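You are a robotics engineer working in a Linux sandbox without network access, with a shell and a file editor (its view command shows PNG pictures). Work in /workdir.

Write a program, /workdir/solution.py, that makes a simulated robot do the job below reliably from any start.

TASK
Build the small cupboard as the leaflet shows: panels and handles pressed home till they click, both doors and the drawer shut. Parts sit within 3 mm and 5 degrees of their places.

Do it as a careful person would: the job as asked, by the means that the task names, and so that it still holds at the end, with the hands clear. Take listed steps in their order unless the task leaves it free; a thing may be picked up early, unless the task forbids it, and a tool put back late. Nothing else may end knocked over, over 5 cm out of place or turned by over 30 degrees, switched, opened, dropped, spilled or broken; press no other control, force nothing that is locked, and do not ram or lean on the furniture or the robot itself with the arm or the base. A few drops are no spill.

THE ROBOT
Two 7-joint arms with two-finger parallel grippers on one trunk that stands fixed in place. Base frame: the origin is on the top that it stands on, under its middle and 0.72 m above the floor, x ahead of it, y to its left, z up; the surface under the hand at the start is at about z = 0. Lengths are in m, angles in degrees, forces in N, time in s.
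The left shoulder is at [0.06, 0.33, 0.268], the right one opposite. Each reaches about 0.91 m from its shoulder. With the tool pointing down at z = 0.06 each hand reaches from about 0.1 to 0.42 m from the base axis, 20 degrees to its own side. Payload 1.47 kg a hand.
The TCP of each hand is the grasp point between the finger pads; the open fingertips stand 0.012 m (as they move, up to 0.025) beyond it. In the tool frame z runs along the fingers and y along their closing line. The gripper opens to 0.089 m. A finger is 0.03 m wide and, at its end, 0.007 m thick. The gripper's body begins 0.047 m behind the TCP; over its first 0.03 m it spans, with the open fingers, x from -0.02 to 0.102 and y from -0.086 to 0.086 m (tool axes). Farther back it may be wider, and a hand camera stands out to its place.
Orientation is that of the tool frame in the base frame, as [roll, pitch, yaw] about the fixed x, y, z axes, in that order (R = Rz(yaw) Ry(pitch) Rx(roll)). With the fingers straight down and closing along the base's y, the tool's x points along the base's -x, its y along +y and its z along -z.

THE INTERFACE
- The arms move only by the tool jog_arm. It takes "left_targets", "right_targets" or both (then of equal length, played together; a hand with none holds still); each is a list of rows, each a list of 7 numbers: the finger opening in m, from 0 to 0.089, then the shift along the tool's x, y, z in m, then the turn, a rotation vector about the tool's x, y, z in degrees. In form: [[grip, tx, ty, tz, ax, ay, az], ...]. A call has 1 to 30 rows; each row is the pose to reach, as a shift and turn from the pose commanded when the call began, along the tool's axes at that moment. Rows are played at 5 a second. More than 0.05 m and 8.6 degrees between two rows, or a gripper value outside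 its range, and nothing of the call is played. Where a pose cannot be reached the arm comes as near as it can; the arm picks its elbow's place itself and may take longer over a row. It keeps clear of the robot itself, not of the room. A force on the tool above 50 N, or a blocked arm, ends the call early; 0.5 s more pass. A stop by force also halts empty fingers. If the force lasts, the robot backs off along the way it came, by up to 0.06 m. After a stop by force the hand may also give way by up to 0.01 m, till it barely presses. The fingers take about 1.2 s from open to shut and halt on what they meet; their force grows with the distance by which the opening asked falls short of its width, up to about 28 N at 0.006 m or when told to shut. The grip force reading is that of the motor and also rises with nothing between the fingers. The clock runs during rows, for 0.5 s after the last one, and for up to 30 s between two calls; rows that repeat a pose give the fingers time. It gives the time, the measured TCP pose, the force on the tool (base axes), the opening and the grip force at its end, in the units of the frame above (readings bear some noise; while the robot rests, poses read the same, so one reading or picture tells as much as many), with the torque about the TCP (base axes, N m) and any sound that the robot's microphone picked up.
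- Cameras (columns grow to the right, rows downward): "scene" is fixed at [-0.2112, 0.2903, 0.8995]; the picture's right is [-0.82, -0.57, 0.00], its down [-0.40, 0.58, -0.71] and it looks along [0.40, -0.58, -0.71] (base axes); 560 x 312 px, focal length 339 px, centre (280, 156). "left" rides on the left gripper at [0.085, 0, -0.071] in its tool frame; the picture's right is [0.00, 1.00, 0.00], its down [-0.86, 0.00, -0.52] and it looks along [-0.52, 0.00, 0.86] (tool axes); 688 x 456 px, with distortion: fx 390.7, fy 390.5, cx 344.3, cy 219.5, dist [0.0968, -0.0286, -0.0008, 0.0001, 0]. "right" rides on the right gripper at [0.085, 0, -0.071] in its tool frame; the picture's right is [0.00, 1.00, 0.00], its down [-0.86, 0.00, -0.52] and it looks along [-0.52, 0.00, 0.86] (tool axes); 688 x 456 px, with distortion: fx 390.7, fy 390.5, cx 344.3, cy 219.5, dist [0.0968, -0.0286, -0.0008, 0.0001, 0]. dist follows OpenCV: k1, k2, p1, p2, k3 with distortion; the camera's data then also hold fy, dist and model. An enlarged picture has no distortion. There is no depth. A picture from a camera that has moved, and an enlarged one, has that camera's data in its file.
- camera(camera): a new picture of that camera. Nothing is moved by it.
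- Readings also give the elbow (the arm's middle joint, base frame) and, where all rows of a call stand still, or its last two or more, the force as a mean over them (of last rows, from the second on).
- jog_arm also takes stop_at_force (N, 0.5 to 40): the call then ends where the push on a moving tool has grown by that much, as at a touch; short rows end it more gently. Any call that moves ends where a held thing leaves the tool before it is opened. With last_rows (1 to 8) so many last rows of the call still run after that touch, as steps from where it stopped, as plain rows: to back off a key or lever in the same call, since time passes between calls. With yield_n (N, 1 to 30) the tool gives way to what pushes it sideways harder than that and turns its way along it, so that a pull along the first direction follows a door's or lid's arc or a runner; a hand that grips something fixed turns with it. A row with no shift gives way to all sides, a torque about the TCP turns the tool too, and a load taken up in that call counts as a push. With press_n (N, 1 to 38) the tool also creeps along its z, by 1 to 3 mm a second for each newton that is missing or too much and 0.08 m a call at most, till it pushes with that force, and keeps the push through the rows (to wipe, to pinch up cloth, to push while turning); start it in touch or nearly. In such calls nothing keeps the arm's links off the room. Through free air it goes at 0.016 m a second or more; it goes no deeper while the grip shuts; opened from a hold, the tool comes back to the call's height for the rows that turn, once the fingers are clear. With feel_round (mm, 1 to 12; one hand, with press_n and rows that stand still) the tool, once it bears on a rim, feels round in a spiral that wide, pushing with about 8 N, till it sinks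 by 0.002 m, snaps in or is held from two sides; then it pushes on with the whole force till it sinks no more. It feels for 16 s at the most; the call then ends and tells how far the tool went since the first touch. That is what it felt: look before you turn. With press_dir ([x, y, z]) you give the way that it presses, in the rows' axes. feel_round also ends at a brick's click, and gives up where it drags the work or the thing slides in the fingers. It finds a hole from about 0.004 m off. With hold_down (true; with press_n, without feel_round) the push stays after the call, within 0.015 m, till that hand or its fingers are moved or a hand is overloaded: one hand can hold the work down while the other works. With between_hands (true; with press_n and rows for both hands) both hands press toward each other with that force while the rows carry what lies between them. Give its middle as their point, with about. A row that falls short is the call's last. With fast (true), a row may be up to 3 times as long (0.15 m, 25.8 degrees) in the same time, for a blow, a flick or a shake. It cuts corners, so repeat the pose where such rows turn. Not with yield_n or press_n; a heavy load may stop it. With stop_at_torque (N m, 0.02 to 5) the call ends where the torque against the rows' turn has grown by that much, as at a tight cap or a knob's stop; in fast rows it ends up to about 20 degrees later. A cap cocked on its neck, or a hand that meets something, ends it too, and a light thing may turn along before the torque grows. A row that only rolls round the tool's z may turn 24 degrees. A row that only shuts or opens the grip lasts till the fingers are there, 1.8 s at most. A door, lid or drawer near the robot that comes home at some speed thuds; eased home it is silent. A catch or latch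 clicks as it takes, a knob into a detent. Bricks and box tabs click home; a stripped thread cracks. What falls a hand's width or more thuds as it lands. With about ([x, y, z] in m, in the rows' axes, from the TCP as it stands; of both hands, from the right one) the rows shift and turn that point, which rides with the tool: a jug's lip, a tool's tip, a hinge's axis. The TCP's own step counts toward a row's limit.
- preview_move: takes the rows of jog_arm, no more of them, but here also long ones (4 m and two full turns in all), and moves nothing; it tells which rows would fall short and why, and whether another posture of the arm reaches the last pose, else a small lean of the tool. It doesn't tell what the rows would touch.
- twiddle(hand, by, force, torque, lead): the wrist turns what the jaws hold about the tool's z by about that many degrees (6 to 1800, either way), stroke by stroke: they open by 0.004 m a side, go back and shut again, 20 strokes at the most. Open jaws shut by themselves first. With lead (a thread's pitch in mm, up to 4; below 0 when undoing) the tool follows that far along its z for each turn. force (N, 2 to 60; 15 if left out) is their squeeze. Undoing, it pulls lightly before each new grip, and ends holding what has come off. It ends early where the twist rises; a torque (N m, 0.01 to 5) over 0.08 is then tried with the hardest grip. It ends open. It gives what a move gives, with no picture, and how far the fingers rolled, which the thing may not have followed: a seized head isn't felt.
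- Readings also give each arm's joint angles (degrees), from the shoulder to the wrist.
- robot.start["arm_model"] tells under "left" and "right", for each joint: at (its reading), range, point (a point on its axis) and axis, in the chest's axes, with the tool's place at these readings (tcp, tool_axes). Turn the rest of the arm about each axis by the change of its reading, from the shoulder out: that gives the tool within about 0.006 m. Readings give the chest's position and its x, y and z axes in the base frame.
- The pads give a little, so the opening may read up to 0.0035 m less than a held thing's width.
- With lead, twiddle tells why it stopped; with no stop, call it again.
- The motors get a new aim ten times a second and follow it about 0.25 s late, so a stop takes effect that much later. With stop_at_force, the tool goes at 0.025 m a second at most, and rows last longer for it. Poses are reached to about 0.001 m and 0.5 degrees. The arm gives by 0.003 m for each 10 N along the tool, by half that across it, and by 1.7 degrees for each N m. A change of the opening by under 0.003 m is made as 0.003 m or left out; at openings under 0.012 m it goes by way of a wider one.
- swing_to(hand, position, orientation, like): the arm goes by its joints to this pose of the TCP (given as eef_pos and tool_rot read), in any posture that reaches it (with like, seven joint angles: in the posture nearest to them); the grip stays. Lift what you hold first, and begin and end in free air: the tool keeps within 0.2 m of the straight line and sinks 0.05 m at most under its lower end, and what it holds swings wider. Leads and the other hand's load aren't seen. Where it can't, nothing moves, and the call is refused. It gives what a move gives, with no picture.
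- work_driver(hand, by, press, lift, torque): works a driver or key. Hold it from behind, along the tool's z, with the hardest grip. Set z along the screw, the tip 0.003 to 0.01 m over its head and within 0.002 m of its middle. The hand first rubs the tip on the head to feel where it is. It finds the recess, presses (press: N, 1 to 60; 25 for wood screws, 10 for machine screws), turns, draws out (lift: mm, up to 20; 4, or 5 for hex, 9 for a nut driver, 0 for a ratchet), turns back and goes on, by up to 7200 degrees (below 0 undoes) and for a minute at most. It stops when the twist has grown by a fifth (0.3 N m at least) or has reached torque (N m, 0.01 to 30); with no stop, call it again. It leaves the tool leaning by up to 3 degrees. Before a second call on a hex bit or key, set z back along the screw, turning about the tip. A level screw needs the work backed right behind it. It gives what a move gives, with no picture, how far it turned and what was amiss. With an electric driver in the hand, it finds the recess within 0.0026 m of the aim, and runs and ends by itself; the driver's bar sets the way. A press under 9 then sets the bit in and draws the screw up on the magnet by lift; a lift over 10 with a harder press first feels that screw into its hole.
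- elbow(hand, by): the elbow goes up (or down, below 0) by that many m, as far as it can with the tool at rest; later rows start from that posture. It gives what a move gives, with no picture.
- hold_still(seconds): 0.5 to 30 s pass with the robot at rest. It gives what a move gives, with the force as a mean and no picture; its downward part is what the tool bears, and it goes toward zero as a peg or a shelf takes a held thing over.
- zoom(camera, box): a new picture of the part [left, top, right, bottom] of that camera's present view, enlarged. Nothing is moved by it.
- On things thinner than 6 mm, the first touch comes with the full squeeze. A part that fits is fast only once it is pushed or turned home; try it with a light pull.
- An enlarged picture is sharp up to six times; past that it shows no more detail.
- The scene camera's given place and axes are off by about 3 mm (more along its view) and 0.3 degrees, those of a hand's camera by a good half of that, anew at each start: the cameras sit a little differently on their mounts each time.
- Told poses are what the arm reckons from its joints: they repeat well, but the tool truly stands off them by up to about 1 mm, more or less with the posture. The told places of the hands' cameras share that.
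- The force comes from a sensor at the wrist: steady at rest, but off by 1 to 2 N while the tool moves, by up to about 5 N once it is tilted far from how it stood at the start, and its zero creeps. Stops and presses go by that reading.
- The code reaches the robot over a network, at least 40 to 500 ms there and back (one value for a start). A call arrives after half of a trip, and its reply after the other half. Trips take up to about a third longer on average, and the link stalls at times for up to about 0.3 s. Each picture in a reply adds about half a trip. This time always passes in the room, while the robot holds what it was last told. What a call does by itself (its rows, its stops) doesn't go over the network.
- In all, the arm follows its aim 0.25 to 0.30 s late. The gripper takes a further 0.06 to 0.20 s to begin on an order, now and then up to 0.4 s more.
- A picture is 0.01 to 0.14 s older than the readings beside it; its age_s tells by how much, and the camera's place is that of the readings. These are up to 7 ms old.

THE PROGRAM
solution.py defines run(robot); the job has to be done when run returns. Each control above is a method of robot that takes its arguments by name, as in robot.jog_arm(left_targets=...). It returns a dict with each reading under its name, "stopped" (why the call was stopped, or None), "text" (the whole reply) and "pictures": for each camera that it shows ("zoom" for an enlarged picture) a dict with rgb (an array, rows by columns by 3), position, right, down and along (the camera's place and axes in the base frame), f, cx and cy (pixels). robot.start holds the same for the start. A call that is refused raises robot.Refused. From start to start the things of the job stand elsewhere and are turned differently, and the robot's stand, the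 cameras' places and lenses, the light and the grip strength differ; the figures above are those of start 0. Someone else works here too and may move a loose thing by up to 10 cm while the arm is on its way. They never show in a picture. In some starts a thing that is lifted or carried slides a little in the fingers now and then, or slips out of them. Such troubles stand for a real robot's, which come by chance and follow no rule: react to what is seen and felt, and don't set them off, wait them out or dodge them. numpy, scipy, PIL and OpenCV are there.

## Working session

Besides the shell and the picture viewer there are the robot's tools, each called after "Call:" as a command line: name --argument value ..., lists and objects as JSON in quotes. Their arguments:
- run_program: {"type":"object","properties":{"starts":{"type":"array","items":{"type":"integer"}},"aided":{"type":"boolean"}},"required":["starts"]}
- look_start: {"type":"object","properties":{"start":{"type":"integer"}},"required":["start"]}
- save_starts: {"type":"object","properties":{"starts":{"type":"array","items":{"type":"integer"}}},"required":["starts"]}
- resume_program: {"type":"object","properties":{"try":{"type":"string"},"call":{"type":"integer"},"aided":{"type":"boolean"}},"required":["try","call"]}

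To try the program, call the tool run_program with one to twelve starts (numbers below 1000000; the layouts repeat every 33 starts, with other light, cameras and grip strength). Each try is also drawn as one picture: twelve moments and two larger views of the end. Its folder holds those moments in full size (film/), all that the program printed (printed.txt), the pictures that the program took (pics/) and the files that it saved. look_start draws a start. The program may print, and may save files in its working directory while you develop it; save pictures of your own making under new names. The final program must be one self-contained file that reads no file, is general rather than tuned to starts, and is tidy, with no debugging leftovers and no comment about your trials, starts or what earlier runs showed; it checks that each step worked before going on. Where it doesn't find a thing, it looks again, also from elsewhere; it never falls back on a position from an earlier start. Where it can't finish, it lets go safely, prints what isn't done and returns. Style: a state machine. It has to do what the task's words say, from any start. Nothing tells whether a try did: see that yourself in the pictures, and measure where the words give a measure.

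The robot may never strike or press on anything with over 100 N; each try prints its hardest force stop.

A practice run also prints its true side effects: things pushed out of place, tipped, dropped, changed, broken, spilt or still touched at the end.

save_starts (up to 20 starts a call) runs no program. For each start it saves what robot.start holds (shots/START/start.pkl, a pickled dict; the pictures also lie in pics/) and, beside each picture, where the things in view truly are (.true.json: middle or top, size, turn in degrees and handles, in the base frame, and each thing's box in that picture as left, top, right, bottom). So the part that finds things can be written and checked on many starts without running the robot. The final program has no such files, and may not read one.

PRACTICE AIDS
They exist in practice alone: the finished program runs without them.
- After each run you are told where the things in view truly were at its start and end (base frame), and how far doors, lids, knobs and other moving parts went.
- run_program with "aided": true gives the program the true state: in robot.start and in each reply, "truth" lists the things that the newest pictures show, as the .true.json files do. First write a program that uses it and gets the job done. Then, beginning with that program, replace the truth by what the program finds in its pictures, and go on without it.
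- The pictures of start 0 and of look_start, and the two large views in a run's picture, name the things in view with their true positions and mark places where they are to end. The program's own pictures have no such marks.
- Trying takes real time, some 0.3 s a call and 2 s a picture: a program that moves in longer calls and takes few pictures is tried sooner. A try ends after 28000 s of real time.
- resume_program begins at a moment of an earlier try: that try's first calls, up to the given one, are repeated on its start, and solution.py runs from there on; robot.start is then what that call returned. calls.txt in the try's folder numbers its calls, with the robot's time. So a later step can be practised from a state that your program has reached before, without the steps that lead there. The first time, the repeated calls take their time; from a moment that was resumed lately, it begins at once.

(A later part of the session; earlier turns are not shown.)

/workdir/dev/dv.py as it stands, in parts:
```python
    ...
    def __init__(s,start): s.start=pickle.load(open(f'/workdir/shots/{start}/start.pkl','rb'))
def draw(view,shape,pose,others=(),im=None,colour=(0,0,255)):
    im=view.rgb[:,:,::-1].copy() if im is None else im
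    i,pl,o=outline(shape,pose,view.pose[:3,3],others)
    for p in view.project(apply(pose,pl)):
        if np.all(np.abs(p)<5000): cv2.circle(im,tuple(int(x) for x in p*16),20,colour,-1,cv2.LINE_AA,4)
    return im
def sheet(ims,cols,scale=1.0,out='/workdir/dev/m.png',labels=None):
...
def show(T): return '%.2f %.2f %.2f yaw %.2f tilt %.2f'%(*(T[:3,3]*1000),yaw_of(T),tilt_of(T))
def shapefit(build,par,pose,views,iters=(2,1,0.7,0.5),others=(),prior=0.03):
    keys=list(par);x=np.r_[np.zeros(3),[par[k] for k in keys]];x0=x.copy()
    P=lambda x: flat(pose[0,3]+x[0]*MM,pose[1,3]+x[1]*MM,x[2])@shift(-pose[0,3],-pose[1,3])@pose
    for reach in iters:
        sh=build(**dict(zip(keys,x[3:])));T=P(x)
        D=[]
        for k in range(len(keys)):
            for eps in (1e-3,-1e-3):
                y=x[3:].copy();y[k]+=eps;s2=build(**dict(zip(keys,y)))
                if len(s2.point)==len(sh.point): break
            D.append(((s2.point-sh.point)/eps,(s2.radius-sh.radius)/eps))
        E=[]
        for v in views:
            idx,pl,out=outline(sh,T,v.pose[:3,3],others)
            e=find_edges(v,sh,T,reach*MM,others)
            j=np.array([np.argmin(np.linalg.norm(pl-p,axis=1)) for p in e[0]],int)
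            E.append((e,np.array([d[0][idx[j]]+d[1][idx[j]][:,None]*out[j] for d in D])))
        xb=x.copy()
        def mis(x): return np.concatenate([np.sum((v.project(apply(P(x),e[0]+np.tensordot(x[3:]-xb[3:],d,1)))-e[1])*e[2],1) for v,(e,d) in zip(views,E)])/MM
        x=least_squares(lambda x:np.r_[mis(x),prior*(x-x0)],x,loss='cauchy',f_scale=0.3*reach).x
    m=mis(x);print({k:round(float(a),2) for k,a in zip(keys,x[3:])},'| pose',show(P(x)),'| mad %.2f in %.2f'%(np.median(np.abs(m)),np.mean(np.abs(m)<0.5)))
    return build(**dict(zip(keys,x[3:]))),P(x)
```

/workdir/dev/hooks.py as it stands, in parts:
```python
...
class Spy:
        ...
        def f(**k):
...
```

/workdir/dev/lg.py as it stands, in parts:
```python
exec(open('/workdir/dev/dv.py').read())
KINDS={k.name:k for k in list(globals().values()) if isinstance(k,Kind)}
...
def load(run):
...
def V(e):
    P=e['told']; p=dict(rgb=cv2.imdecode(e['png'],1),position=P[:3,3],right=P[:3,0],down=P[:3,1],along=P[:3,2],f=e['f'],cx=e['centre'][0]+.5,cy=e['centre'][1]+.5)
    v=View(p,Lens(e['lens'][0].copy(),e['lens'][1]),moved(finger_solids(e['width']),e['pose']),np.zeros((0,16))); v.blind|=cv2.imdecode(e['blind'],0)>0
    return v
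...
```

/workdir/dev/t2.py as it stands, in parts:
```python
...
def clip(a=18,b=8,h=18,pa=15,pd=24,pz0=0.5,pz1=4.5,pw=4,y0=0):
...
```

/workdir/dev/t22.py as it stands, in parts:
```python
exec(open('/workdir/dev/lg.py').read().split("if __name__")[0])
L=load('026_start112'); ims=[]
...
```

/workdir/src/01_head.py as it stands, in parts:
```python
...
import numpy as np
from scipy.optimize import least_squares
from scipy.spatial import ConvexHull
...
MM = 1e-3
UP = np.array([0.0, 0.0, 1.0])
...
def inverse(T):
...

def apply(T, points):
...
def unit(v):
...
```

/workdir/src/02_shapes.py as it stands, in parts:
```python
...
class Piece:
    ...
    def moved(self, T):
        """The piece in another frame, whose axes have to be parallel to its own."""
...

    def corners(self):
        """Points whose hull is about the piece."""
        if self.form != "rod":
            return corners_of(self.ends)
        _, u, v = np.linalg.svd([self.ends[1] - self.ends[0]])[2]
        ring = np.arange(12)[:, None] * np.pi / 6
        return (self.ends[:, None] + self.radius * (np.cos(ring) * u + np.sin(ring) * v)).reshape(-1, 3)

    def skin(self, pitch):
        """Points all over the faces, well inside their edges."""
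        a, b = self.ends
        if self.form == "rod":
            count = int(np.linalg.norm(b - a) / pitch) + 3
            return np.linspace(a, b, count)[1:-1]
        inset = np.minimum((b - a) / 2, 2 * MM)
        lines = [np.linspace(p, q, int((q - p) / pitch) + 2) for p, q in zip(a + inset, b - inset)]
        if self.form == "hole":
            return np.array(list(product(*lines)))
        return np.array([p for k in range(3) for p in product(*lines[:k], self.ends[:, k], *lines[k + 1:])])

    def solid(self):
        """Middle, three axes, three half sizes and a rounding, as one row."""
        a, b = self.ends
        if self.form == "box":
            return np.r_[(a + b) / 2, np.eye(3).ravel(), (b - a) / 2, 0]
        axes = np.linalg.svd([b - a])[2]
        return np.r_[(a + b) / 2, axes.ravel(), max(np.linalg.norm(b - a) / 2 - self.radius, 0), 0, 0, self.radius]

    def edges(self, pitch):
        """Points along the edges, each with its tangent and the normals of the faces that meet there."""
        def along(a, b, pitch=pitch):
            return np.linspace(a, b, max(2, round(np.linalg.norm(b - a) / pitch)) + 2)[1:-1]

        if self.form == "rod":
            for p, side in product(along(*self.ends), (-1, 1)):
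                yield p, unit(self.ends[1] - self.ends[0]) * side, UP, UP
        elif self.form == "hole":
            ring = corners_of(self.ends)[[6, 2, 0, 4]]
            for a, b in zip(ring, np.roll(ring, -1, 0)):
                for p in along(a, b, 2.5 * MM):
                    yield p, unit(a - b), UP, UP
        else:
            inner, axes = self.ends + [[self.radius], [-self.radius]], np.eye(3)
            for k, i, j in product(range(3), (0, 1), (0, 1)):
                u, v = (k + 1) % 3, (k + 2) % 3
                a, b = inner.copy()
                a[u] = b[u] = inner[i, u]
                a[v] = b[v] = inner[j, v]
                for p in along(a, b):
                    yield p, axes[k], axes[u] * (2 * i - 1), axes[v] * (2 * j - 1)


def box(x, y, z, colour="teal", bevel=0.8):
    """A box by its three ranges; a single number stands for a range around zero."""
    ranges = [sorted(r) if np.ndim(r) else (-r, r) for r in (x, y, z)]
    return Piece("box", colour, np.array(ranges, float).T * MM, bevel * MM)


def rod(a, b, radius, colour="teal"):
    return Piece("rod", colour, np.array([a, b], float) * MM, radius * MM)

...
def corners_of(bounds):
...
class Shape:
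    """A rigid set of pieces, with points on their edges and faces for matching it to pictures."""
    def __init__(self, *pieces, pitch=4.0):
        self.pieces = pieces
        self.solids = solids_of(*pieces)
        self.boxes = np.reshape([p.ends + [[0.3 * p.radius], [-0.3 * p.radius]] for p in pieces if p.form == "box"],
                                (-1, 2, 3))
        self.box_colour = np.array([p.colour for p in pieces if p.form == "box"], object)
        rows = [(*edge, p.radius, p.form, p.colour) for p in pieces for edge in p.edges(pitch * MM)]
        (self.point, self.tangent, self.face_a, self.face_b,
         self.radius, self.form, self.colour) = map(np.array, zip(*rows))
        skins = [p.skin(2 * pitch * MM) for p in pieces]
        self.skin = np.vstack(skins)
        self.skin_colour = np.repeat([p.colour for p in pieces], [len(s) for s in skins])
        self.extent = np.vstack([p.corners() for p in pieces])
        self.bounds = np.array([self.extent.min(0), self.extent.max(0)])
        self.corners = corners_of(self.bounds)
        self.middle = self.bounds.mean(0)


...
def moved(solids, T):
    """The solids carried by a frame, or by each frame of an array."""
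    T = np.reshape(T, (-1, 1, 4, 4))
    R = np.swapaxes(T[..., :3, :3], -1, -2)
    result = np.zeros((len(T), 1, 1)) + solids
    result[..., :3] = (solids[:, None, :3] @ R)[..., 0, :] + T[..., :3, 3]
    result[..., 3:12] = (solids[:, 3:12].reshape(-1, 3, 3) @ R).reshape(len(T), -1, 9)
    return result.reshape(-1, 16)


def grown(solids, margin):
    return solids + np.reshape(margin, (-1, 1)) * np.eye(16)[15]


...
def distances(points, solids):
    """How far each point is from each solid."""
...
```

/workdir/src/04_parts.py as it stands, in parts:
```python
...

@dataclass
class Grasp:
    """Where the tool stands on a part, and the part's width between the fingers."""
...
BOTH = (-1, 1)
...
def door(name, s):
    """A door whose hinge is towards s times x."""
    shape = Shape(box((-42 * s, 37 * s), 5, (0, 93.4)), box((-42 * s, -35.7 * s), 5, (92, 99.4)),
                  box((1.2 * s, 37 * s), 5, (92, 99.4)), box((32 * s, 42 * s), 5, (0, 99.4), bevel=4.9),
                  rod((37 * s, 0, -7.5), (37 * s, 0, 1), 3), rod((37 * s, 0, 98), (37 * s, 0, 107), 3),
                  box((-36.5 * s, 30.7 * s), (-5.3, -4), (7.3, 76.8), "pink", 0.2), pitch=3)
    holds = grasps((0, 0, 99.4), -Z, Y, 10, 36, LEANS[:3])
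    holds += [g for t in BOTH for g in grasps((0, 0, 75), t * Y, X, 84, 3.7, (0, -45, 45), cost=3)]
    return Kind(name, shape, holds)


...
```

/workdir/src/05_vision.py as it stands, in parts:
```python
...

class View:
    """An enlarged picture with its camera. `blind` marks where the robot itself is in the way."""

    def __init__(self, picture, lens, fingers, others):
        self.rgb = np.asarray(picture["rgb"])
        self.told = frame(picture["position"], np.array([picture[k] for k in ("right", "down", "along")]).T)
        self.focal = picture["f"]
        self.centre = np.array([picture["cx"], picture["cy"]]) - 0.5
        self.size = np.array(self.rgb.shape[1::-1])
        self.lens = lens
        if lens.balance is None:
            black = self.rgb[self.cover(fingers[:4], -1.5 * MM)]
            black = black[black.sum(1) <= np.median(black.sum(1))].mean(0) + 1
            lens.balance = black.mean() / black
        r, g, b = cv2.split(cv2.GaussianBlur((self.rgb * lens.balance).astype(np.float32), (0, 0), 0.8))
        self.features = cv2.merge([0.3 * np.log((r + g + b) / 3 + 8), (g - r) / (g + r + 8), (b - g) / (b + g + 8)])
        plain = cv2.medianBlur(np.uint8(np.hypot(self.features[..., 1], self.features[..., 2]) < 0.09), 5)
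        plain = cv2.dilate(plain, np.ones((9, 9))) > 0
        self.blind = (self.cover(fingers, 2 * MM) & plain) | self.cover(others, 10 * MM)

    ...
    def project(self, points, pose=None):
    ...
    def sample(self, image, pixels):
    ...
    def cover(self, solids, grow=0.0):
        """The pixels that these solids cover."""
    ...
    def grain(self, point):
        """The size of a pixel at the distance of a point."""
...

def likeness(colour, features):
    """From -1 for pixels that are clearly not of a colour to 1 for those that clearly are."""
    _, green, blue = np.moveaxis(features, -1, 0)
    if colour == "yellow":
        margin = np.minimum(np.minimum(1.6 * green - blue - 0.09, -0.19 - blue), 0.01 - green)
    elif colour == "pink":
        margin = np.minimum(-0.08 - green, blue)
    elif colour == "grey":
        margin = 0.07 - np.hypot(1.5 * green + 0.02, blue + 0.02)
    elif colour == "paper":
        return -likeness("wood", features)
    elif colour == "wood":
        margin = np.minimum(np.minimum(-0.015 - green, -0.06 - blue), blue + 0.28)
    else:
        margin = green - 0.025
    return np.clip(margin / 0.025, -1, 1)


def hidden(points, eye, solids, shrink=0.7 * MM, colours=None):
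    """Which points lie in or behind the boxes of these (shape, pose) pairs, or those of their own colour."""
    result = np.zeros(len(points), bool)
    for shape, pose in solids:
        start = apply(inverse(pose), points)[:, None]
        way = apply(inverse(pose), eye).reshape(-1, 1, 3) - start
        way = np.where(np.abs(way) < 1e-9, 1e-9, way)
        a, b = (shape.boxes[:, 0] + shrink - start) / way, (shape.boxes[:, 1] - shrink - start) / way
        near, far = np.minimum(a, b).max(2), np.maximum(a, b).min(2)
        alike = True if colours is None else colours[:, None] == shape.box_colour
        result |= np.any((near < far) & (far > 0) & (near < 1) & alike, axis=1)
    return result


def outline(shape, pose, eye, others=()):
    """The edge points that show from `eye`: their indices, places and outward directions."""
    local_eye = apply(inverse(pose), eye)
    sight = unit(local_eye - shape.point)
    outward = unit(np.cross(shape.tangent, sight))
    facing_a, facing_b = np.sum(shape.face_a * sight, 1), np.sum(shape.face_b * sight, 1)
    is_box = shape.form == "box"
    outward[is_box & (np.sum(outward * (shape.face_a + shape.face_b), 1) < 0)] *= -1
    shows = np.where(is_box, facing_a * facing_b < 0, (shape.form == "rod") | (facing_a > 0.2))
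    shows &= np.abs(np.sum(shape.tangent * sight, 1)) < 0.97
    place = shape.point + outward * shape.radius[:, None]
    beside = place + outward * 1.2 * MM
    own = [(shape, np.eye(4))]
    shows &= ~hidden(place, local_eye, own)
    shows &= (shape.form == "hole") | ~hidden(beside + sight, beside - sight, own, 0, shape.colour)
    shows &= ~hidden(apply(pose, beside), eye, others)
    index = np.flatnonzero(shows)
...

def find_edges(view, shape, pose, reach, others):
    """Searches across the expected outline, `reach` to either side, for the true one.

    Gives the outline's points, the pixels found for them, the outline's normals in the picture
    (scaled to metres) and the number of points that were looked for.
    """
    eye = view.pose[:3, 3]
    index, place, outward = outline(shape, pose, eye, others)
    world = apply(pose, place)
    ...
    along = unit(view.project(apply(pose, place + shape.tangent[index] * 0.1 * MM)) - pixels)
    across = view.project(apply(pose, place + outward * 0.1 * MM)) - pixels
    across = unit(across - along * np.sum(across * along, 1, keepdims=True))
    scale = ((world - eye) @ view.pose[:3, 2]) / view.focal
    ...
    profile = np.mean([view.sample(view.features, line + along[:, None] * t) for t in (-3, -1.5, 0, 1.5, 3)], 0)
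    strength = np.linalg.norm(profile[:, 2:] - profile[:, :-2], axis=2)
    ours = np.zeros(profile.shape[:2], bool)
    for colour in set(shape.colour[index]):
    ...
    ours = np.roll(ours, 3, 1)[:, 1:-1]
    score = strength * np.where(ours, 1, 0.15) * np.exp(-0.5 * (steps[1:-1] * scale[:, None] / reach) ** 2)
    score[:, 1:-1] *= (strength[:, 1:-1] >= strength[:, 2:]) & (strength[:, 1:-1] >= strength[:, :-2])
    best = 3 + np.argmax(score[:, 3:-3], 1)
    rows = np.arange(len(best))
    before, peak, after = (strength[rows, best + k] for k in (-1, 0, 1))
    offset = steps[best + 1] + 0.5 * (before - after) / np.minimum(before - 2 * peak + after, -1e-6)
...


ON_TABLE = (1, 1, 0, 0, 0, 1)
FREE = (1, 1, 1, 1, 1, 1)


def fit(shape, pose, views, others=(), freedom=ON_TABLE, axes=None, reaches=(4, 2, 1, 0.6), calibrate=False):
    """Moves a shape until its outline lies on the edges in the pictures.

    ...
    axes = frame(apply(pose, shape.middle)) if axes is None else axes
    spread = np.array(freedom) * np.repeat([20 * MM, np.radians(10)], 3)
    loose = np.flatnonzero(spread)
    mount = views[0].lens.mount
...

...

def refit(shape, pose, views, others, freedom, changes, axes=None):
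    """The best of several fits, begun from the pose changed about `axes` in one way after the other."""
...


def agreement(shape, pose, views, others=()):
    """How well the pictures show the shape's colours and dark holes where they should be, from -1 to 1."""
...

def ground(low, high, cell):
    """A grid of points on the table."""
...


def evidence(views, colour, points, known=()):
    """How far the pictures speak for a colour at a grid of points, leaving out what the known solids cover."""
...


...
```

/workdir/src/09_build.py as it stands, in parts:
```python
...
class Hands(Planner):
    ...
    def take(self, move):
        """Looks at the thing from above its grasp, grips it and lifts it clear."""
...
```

View /workdir/dev/m.png

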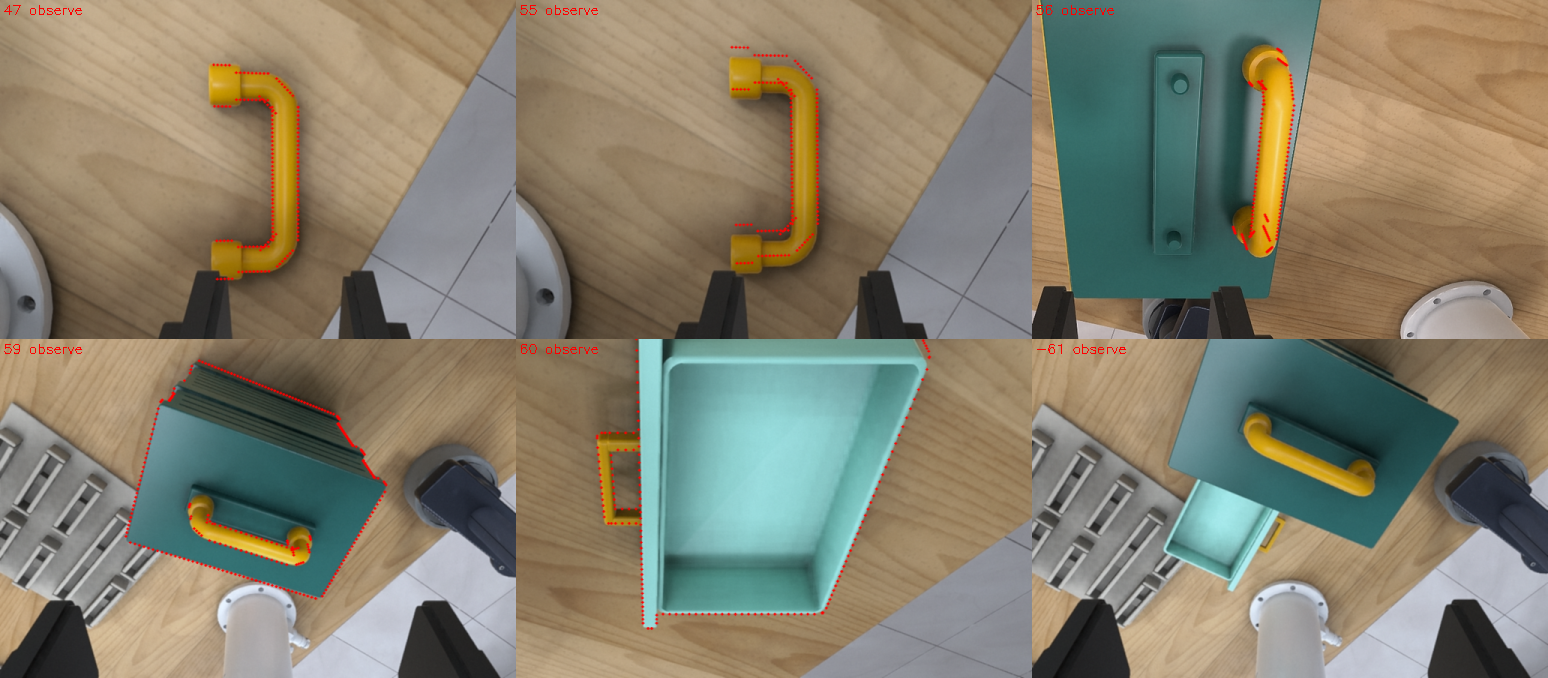

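```bash
cd /workdir; cp -r src src_ctx3; python - <<'E'
import re
s=open('src/02_shapes.py').read()
a=s.index('    def skin(self, pitch):'); b=s.index('def box(')
s=s[:a]+'''    def solid(self):
        """Middle, three axes, three half sizes, a rounding and the colour's number, as one row."""
        a, b = self.ends
        if self.form == "rod":
            form = np.r_[axes_along(b - a).ravel(), max(np.linalg.norm(b - a) / 2 - self.radius, 0), 0, 0, self.radius]
        else:
            form = np.r_[np.eye(3).ravel(), (b - a) / 2, 0]
        return np.r_[(a + b) / 2, form, COLOURS.index(self.colour)]

    def spokes(self, count):
        """Directions all around a rod."""
        _, u, v = axes_along(self.ends[1] - self.ends[0])
        angles = np.arange(count)[:, None] * 2 * np.pi / count
        return np.cos(angles) * u + np.sin(angles) * v

    def corners(self):
        """Points whose hull is about the piece."""
        if self.form == "rod":
            return (self.ends[:, None] + self.radius * self.spokes(12)).reshape(-1, 3)
        return corners_of(self.ends)

    def skin(self, pitch):
        """Points all over the faces, each with its normal and the area that it stands for."""
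        a, b = self.ends
        if self.form == "rod":
            points = between(a, b, pitch)
            for point, spoke in product(points, self.spokes(6)):
                yield point + self.radius * spoke, spoke, self.radius * np.linalg.norm(b - a) / len(points)
            return
        lines = [between(p, q, pitch) for p, q in zip(a, b)]
        cell = (b - a) / [len(line) for line in lines]
        for k, side in product(range(3), (0, 1)) if self.form == "box" else [(2, 1)]:
            for point in product(*lines[:k], [self.ends[side, k]], *lines[k + 1:]):
                yield point, np.eye(3)[k] * (2 * side - 1), cell[k - 1] * cell[k - 2]

    def edges(self, pitch):
        """Points along the edges, each with its tangent, the normals of the faces that meet there, its
        rounding and its form."""
        if self.form == "rod":
            axis = unit(self.ends[1] - self.ends[0])
            for end, side in zip(self.ends, (-1, 1)):
                for point in between(*self.ends, pitch):
                    yield point, axis * side, UP, UP, self.radius, "rod"
                for spoke in self.spokes(int(2 * np.pi * self.radius / pitch)):
                    yield end + self.radius * spoke, np.cross(axis, spoke), axis * side, spoke, 0.0, "box"
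        elif self.form == "hole":
            ring = corners_of(self.ends)[[6, 2, 0, 4]]
            for a, b in zip(ring, np.roll(ring, -1, 0)):
                for point in between(a, b, pitch * 0.6):
                    yield point, unit(a - b), UP, UP, 0.0, "hole"
        else:
            inner, axes = self.ends + [[self.radius], [-self.radius]], np.eye(3)
            for k, i, j in product(range(3), (0, 1), (0, 1)):
                u, v = (k + 1) % 3, (k + 2) % 3
                a, b = inner.copy()
                a[u] = b[u] = inner[i, u]
                a[v] = b[v] = inner[j, v]
                for point in between(a, b, pitch):
                    yield point, axes[k], axes[u] * (2 * i - 1), axes[v] * (2 * j - 1), self.radius, "box"


def between(a, b, pitch):
    """The middles of the equal stretches from a to b."""
    return np.linspace(a, b, 2 * max(1, round(np.linalg.norm(b - a) / pitch)) + 1)[1::2]


def axes_along(direction):
    return np.linalg.svd([direction])[2]


'''+s[b:]
a=s.index('    def corners(self):'); b=s.index('    def solid(self):')
s=s[:a]+s[b:]
s=s.replace('''@dataclass
class Piece:''','''COLOURS = ("teal", "yellow", "pink", "grey", "paper", "dark")


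@dataclass
class Piece:''')
a=s.index('        self.boxes ='); b=s.index('        self.extent =')
s=s[:a]+'''        rows = [(*edge, p.colour) for p in pieces for edge in p.edges(pitch * MM)]
        (self.point, self.tangent, self.face_a, self.face_b,
         self.radius, self.form, self.colour) = map(np.array, zip(*rows))
        skin = [np.array(column) for column in zip(*[(*s, p.colour) for p in pieces for s in p.skin(2 * pitch * MM)])]
        outside = distances(skin[0] + 0.2 * MM * skin[1], self.solids).min(1) > 0
        self.skin, self.normal, self.area, self.skin_colour = (column[outside] for column in skin)
'''+s[b:]
s=s.replace('reshape(-1, 16)','reshape(-1, 17)').replace('np.eye(16)[15]','np.eye(17)[15]')
open('src/02_shapes.py','w').write(s)

s=open('src/05_vision.py').read()
a=s.index('def hidden('); b=s.index('def find_edges(')
s=s[:a]+'''def hidden(points, eye, solids, shrink=0.7 * MM, colours=None):
    """Which points lie in or behind these solids, or behind those of their own colour."""
    axes, half = solids[:, 3:12].reshape(-1, 3, 3), solids[:, 12:15] + 0.7 * solids[:, 15:16] - shrink
    start = np.tensordot(points, axes, (1, 2)) - np.einsum("sij,sj->si", axes, solids[:, :3])
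    way = np.tensordot(eye - points, axes, (1, 2)) + 1e-12
    middle, span = -start / way, np.abs(half / way)
    near, far = (middle - span).max(2), (middle + span).min(2)
    alike = True if colours is None else colours[:, None] == np.take(COLOURS, solids[:, 16].astype(int))
    return np.any((near < far) & (far > 0) & (near < 1) & alike, axis=1)


def outline(shape, pose, eye, others):
    """The edge points that show from `eye`: their indices, places and outward directions."""
    local_eye = apply(inverse(pose), eye)
    sight = unit(local_eye - shape.point)
    outward = unit(np.cross(shape.tangent, sight))
    facing_a, facing_b = np.sum(shape.face_a * sight, 1), np.sum(shape.face_b * sight, 1)
    is_box = shape.form == "box"
    outward[is_box & (np.sum(outward * (shape.face_a + shape.face_b), 1) < 0)] *= -1
    shows = np.where(is_box, facing_a * facing_b < 0, (shape.form == "rod") | (facing_a > 0.2))
    k = np.flatnonzero(shows & (np.abs(np.sum(shape.tangent * sight, 1)) < 0.97))
    place = shape.point + outward * shape.radius[:, None]
    beside = place + outward * 1.2 * MM
    inner = hidden((beside + sight)[k], (beside - sight)[k], shape.solids, 0, shape.colour[k])
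    k = k[(shape.form[k] == "hole") | ~inner]
    k = k[~hidden(place[k], local_eye, shape.solids) & ~hidden(apply(pose, beside[k]), eye, others)]
    return k, place[k], outward[k]


'''+s[b:]
s=s.replace('def fit(shape, pose, views, others=(),','def fit(shape, pose, views, others,')
s=s.replace('''    spread = np.array(freedom) * np.repeat([20 * MM, np.radians(10)], 3)
''','''    spread = STRIDE * freedom
''').replace('''FREE = (1, 1, 1, 1, 1, 1)
''','''FREE = (1, 1, 1, 1, 1, 1)
STRIDE = np.repeat([20 * MM, np.radians(10)], 3)
''')
a=s.index('def refit('); b=s.index('def ground(')
s=s[:a]+'''def agreement(shape, pose, views, others):
    """How well the pictures show the shape's colours and dark holes where they should be, from -1 to 1."""
    seen = {}
    world, solids = apply(pose, shape.skin), np.vstack([moved(shape.solids, pose), others])
    for view in views:
        sight = unit(view.pose[:3, 3] - world)
        k = np.flatnonzero(view.shows(world) & (np.sum(sight @ pose[:3, :3] * shape.normal, 1) > 0.25))
        k = k[~hidden((world + sight * 0.5 * MM)[k], view.pose[:3, 3], solids, 0)]
        for colour in set(shape.skin_colour[k]):
            pixels = view.project(world[k[shape.skin_colour[k] == colour]])[None]
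            if colour == "dark":
                around = cv2.medianBlur(view.rgb[..., 1], 2 * int(9 * MM / view.grain(world[0])) + 3)
                ratio = view.sample(view.rgb[..., 1], pixels) / (view.sample(around, pixels) + 1.0)
                values = np.clip(8 * (0.75 - ratio), -1, 1)
            else:
                values = likeness(colour, view.sample(view.features, pixels))
            seen.setdefault(colour, []).extend(values[0])
    shares = [(np.mean(values), min(len(values), 12)) for values in seen.values()]
    return np.average([s for s, _ in shares], weights=[n for _, n in shares]) if seen else 0.0


class Overlap:
    """Tells for many poses at once how much of its colours a shape covers in the pictures. Other colours
    count against it, and what the known solids account for counts little."""

    def __init__(self, shape, views, known):
        area = np.cumsum(shape.area * (shape.skin_colour != "dark"))
        k = np.searchsorted(area, np.arange(400) * 0.618034 % 1 * area[-1], "right")
        self.points, self.normals = np.float32(shape.skin[k].T), np.float32(shape.normal[k].T)
        colours, self.layer = np.unique(shape.skin_colour[k], return_inverse=True)
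        self.views, self.maps = views, []
        for view in views:
            alike = np.array([likeness(colour, view.features) for colour in colours])
            for layer, colour in zip(alike, colours):
                theirs = known[np.isin(known[:, 16], [COLOURS.index(colour), COLOURS.index("paper")])]
                layer[view.cover(theirs, 1.5 * MM) & (layer > 0)] *= 0.2
            alike = np.where(alike > 0, alike, np.minimum(alike.max(0), 0)) * ~view.blind
            self.maps.append(np.array([np.pad(cv2.blur(layer, (5, 5)), 1) for layer in alike]))

    def __call__(self, poses):
        total = 0
        for view, maps in zip(self.views, self.maps):
            local = np.float32(inverse(view.pose) @ poses)[:, :3]
            points = local[..., :3] @ self.points + local[..., 3:]
            depth = np.maximum(points[:, 2], 0.01)
            facing = np.maximum(-np.sum(local[..., :3] @ self.normals * points, 1), 0) / depth
            x, y = (np.clip(view.centre[k] + 1.5 + view.focal * points[:, k] / depth, 0, view.size[k] + 1).astype(int)
                    for k in (0, 1))
            total = total + np.mean(facing * maps[self.layer, y, x], 1)
        return total


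def hunt(shape, poses, overlap, freedom, axes=np.eye(4), keep=3):
    """Shakes poses about, ever more gently, and gives the few that end up with the best overlap."""
    random, R = np.random.default_rng(0), axes[:3, :3]
    poses = np.array(poses)
    scores = overlap(poses)
    for scale in np.geomspace(1, 0.05, 14):
        best = np.argsort(-scores)[:max(keep, min(int(0.7 * len(poses)), 200))]
        poses, scores = poses[best], scores[best]
        tries = np.repeat(poses, max(6, 120 // len(poses)), 0)
        steps = scale * STRIDE * freedom * random.normal(size=(len(tries), 6)) * (random.random((len(tries), 6)) < 0.6)
        middles = tries[:, :3] @ np.r_[shape.middle, 1]
        tries[:, :3, :3] = Rotation.from_rotvec(steps[:, 3:] @ R.T).as_matrix() @ tries[:, :3, :3]
        tries[:, :3, 3] = middles + steps[:, :3] @ R.T - tries[:, :3, :3] @ shape.middle
        tries = np.concatenate([poses[:, None], tries.reshape(len(poses), -1, 4, 4)], 1)
        results = overlap(tries.reshape(-1, 4, 4)).reshape(len(poses), -1)
        poses, scores = tries[np.arange(len(poses)), results.argmax(1)], results.max(1)
    return list(poses[np.argsort(-scores)[:keep]])


def best_fit(shape, starts, views, others, freedom, axes=None, reaches=(4, 2, 1, 0.6)):
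    """The best of the fits from these poses, and its merit: 1 where outline and colours match all over."""
    best = (starts[0], -1.0)
    for start in starts:
        pose, share = fit(shape, start, views, others, freedom, axes, reaches)
        best = max(best, (pose, (2 * share + agreement(shape, pose, views, others)) / 3), key=lambda pair: pair[1])
        if best[1] > 0.9:
            break
    return best


def locate(shape, guess, views, others, freedom=ON_TABLE, axes=None):
    """Where a shape is that should be near the guess, and the merit of that."""
    starts = hunt(shape, [guess] * 8, Overlap(shape, views, others), freedom, np.eye(4) if axes is None else axes)
    return best_fit(shape, [starts[0], guess, *starts[1:]], views, others, freedom, axes)


'''+s[b:]
s=s.replace('def evidence(views, colour, points, known=()):','def evidence(views, colour, points, known=()):')
open('src/05_vision.py','w').write(s)
E
python - <<'E'
import sys; sys.path.insert(0,'/workdir/dev'); from sub import sub
import os; os.chdir('/workdir')
sub('src/04_parts.py','''box((32 * s, 42 * s), 5, (0, 99.4), bevel=4.9),
                  rod((37 * s, 0, -7.5), (37 * s, 0, 1), 3), rod((37 * s, 0, 98), (37 * s, 0, 107), 3),''','''rod((37 * s, 0, 0.5), (37 * s, 0, 99.4), 5),
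                  rod((37 * s, 0, -7), (37 * s, 0, 106.5), 2.85),''')
sub('dev/dv.py','def draw(view,shape,pose,others=(),','NONE=np.zeros((0,17))\ndef draw(view,shape,pose,others=NONE,')
sub('dev/dv.py','others=(),prior','others=NONE,prior')
sub('dev/lg.py','np.zeros((0,16))','NONE')
E
cat > dev/t23.py <<'E'
exec(open('/workdir/dev/lg.py').read().split("if __name__")[0])
L=load('026_start112')
def build(lx,lr,sr,sh,bz,br,c1,c2,cr):
    return Shape(rod((-c1,0,bz),(c1,0,bz),br,'yellow'),*[rod((lx*s,0,0),(lx*s,0,sh),sr,'yellow') for s in BOTH],*[rod((lx*s,0,sh-1),(lx*s,0,c2),lr,'yellow') for s in BOTH],
      *[rod(((lx+cr)*s,0,c2-1),((c1-1)*s,0,bz+cr),lr,'yellow') for s in BOTH],pitch=2)
for i in range(47,58): print(i,L[i]['who'],L[i]['side'])
vs=[V(L[i]) for i in (47,50,51,54,55)]
T=max(L[47]['fits'],key=lambda f:f[1])[2]
par=dict(lx=40,lr=5.9,sr=9,sh=12,bz=34.2,br=6,c1=31,c2=25.5,cr=.5)
sh,P=shapefit(build,par,T,vs,iters=(4,2,1,.7,.5))
print(show(P),fit(sh,P,vs,NONE)[1])
ims=[]
for v in vs[:2]:
    im=cv2.resize(v.rgb[:,:,::-1],None,fx=2.5,fy=2.5,interpolation=cv2.INTER_CUBIC); i,pl,o=outline(sh,P,v.pose[:3,3],NONE); px=(v.project(apply(P,pl))+.5)*2.5-.5
    for p in px: cv2.circle(im,tuple(int(x*16) for x in p),20,(0,0,255),-1,cv2.LINE_AA,4)
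    a=np.maximum(px.min(0)-30,0).astype(int); b=(px.max(0)+30).astype(int); ims.append(im[a[1]:b[1],a[0]:b[0]])
sheet(ims,2,1)
E
python dev/t23.py
```

```text
47 ['observe', 'observe'] right
48 ['find', 'look'] right
49 ['find', 'look'] right
50 ['recognise', 'look'] right
51 ['observe', 'observe'] right
52 ['find', 'look'] right
53 ['find', 'look'] right
54 ['recognise', 'look'] right
55 ['observe', 'observe'] right
56 ['observe', 'observe'] left
57 ['observe', 'observe'] left
{'lx': 40.33, 'lr': 5.51, 'sr': 8.47, 'sh': 13.1, 'bz': 33.94, 'br': 5.6, 'c1': 31.56, 'c2': 28.65, 'cr': 1.15} | pose 182.18 -423.97 10.25 yaw 29.46 tilt 97.21 | mad 0.19 in 0.91
182.18 -423.97 10.25 yaw 29.46 tilt 97.21 0.8885714285714286
```

View /workdir/dev/m.png

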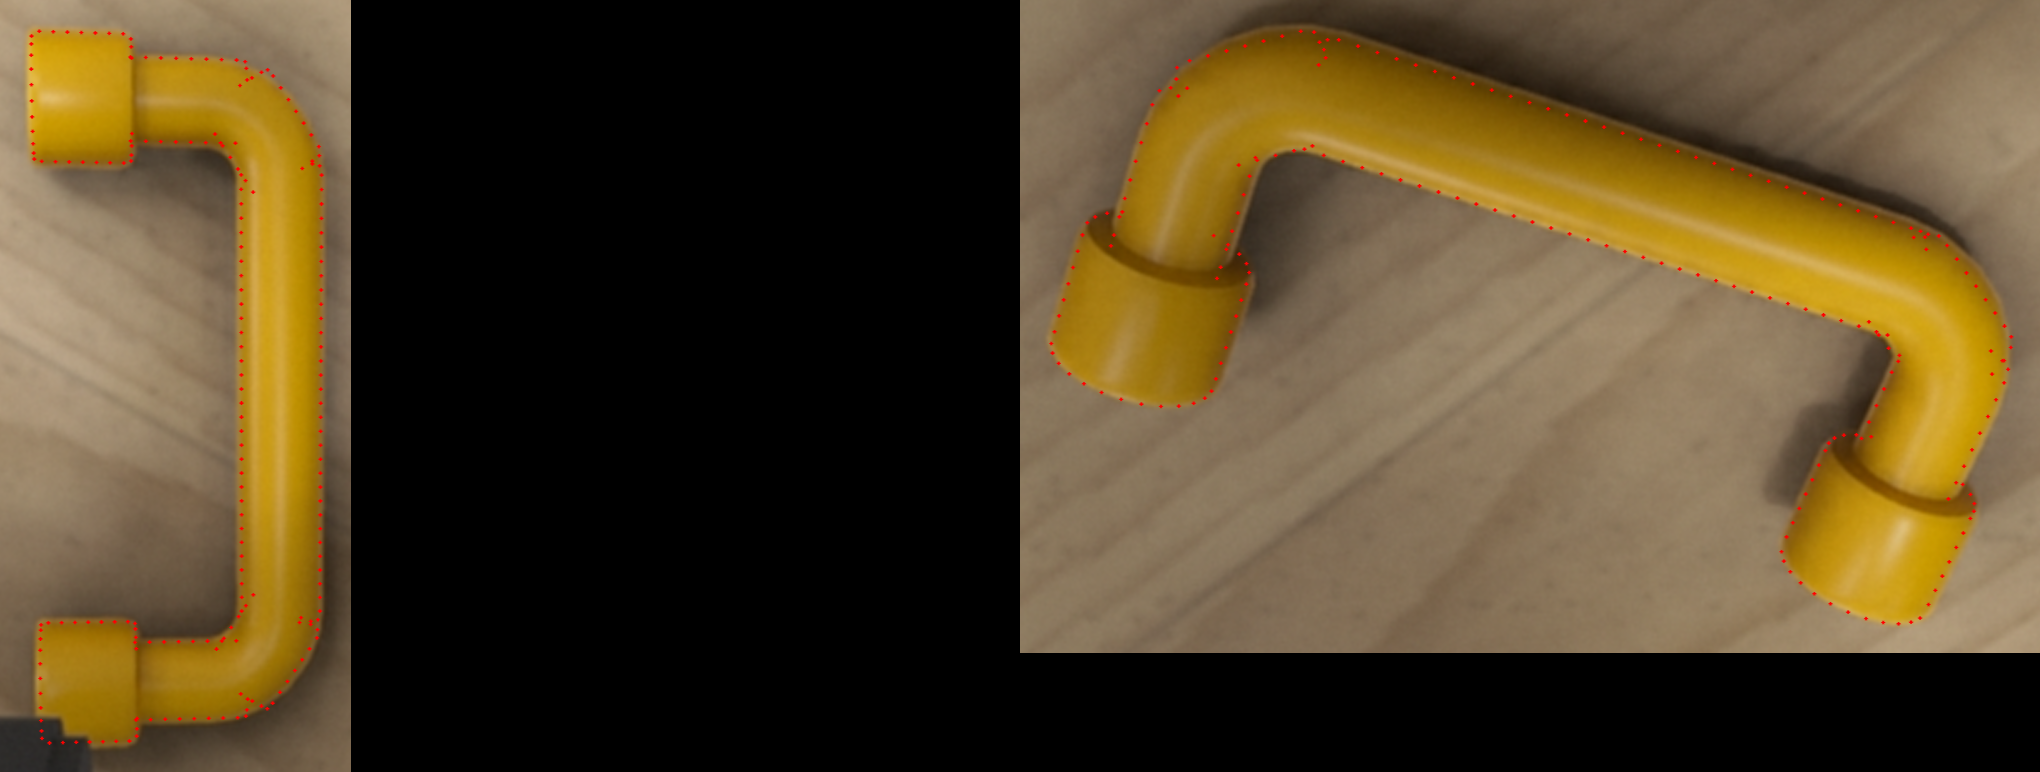

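```bash
cd /workdir; python - <<'E'
import sys; sys.path.insert(0,'/workdir/dev'); from sub import sub
f='src/05_vision.py'
sub(f,'''        r, g, b = cv2.split(cv2.GaussianBlur((self.rgb * lens.balance).astype(np.float32), (0, 0), 0.8))
        self.features = cv2.merge([0.3 * np.log((r + g + b) / 3 + 8), (g - r) / (g + r + 8), (b - g) / (b + g + 8)])
        plain = cv2.medianBlur(np.uint8(np.hypot(self.features[..., 1], self.features[..., 2]) < 0.09), 5)
''','''        self.image = cv2.GaussianBlur(np.float32(self.rgb * lens.balance), (0, 0), 0.8)
        plain = cv2.medianBlur(np.uint8(np.hypot(*tints(self.image)) < 0.09), 5)
''')
sub(f,'''def likeness(colour, features):
    """From -1 for pixels that are clearly not of a colour to 1 for those that clearly are."""
    _, green, blue = np.moveaxis(features, -1, 0)
''','''def tints(image):
    """How much greener than red, and how much bluer than green, the pixels are."""
    r, g, b = np.moveaxis(image, -1, 0)
    return (g - r) / (g + r + 8), (b - g) / (b + g + 8)


def likeness(colour, image):
    """From -1 for pixels that are clearly not of a colour to 1 for those that clearly are."""
    green, blue = tints(image)
''')
sub(f,'''    strength = np.linalg.norm(profile[:, 2:] - profile[:, :-2], axis=2)
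''','''    light = uniform_filter1d(profile.mean(2), 9, 1)[:, 1:-1] + 8
    change = np.linalg.norm((profile[:, 2:] - profile[:, :-2]) @ CONTRASTS, axis=2)
''')
sub(f,'''    score = strength * np.where(ours, 1, 0.15) * np.exp(-0.5 * (steps[1:-1] * scale[:, None] / reach) ** 2)
    score[:, 1:-1] *= (strength[:, 1:-1] >= strength[:, 2:]) & (strength[:, 1:-1] >= strength[:, :-2])
''','''    score = change / light * np.where(ours, 1, 0.15) * np.exp(-0.5 * (steps[1:-1] * scale[:, None] / reach) ** 2)
    score[:, 1:-1] *= (change[:, 1:-1] >= change[:, 2:]) & (change[:, 1:-1] >= change[:, :-2])
''')
sub(f,'(strength[rows, best + k]','(change[rows, best + k]')
sub(f,'''class View:''','''CONTRASTS = np.array([[0.1, 0.1, 0.1], [-0.5, 0.5, 0], [0, -0.5, 0.5]]).T


class View:''')
s=open(f).read().replace('view.features','view.image').replace('likeness("wood", features)','likeness("wood", image)'); open(f,'w').write(s)
sub('src/01_head.py','from scipy.optimize','from scipy.ndimage import uniform_filter1d\nfrom scipy.optimize')
E
python dev/t23.py | tail -2
```

```text
{'lx': 40.25, 'lr': 5.87, 'sr': 8.83, 'sh': 13.48, 'bz': 34.27, 'br': 5.76, 'c1': 31.33, 'c2': 28.8, 'cr': 1.46} | pose 182.04 -423.73 10.25 yaw 29.46 tilt 97.21 | mad 0.17 in 0.81
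182.04 -423.73 10.25 yaw 29.46 tilt 97.21 0.7969348659003831
```

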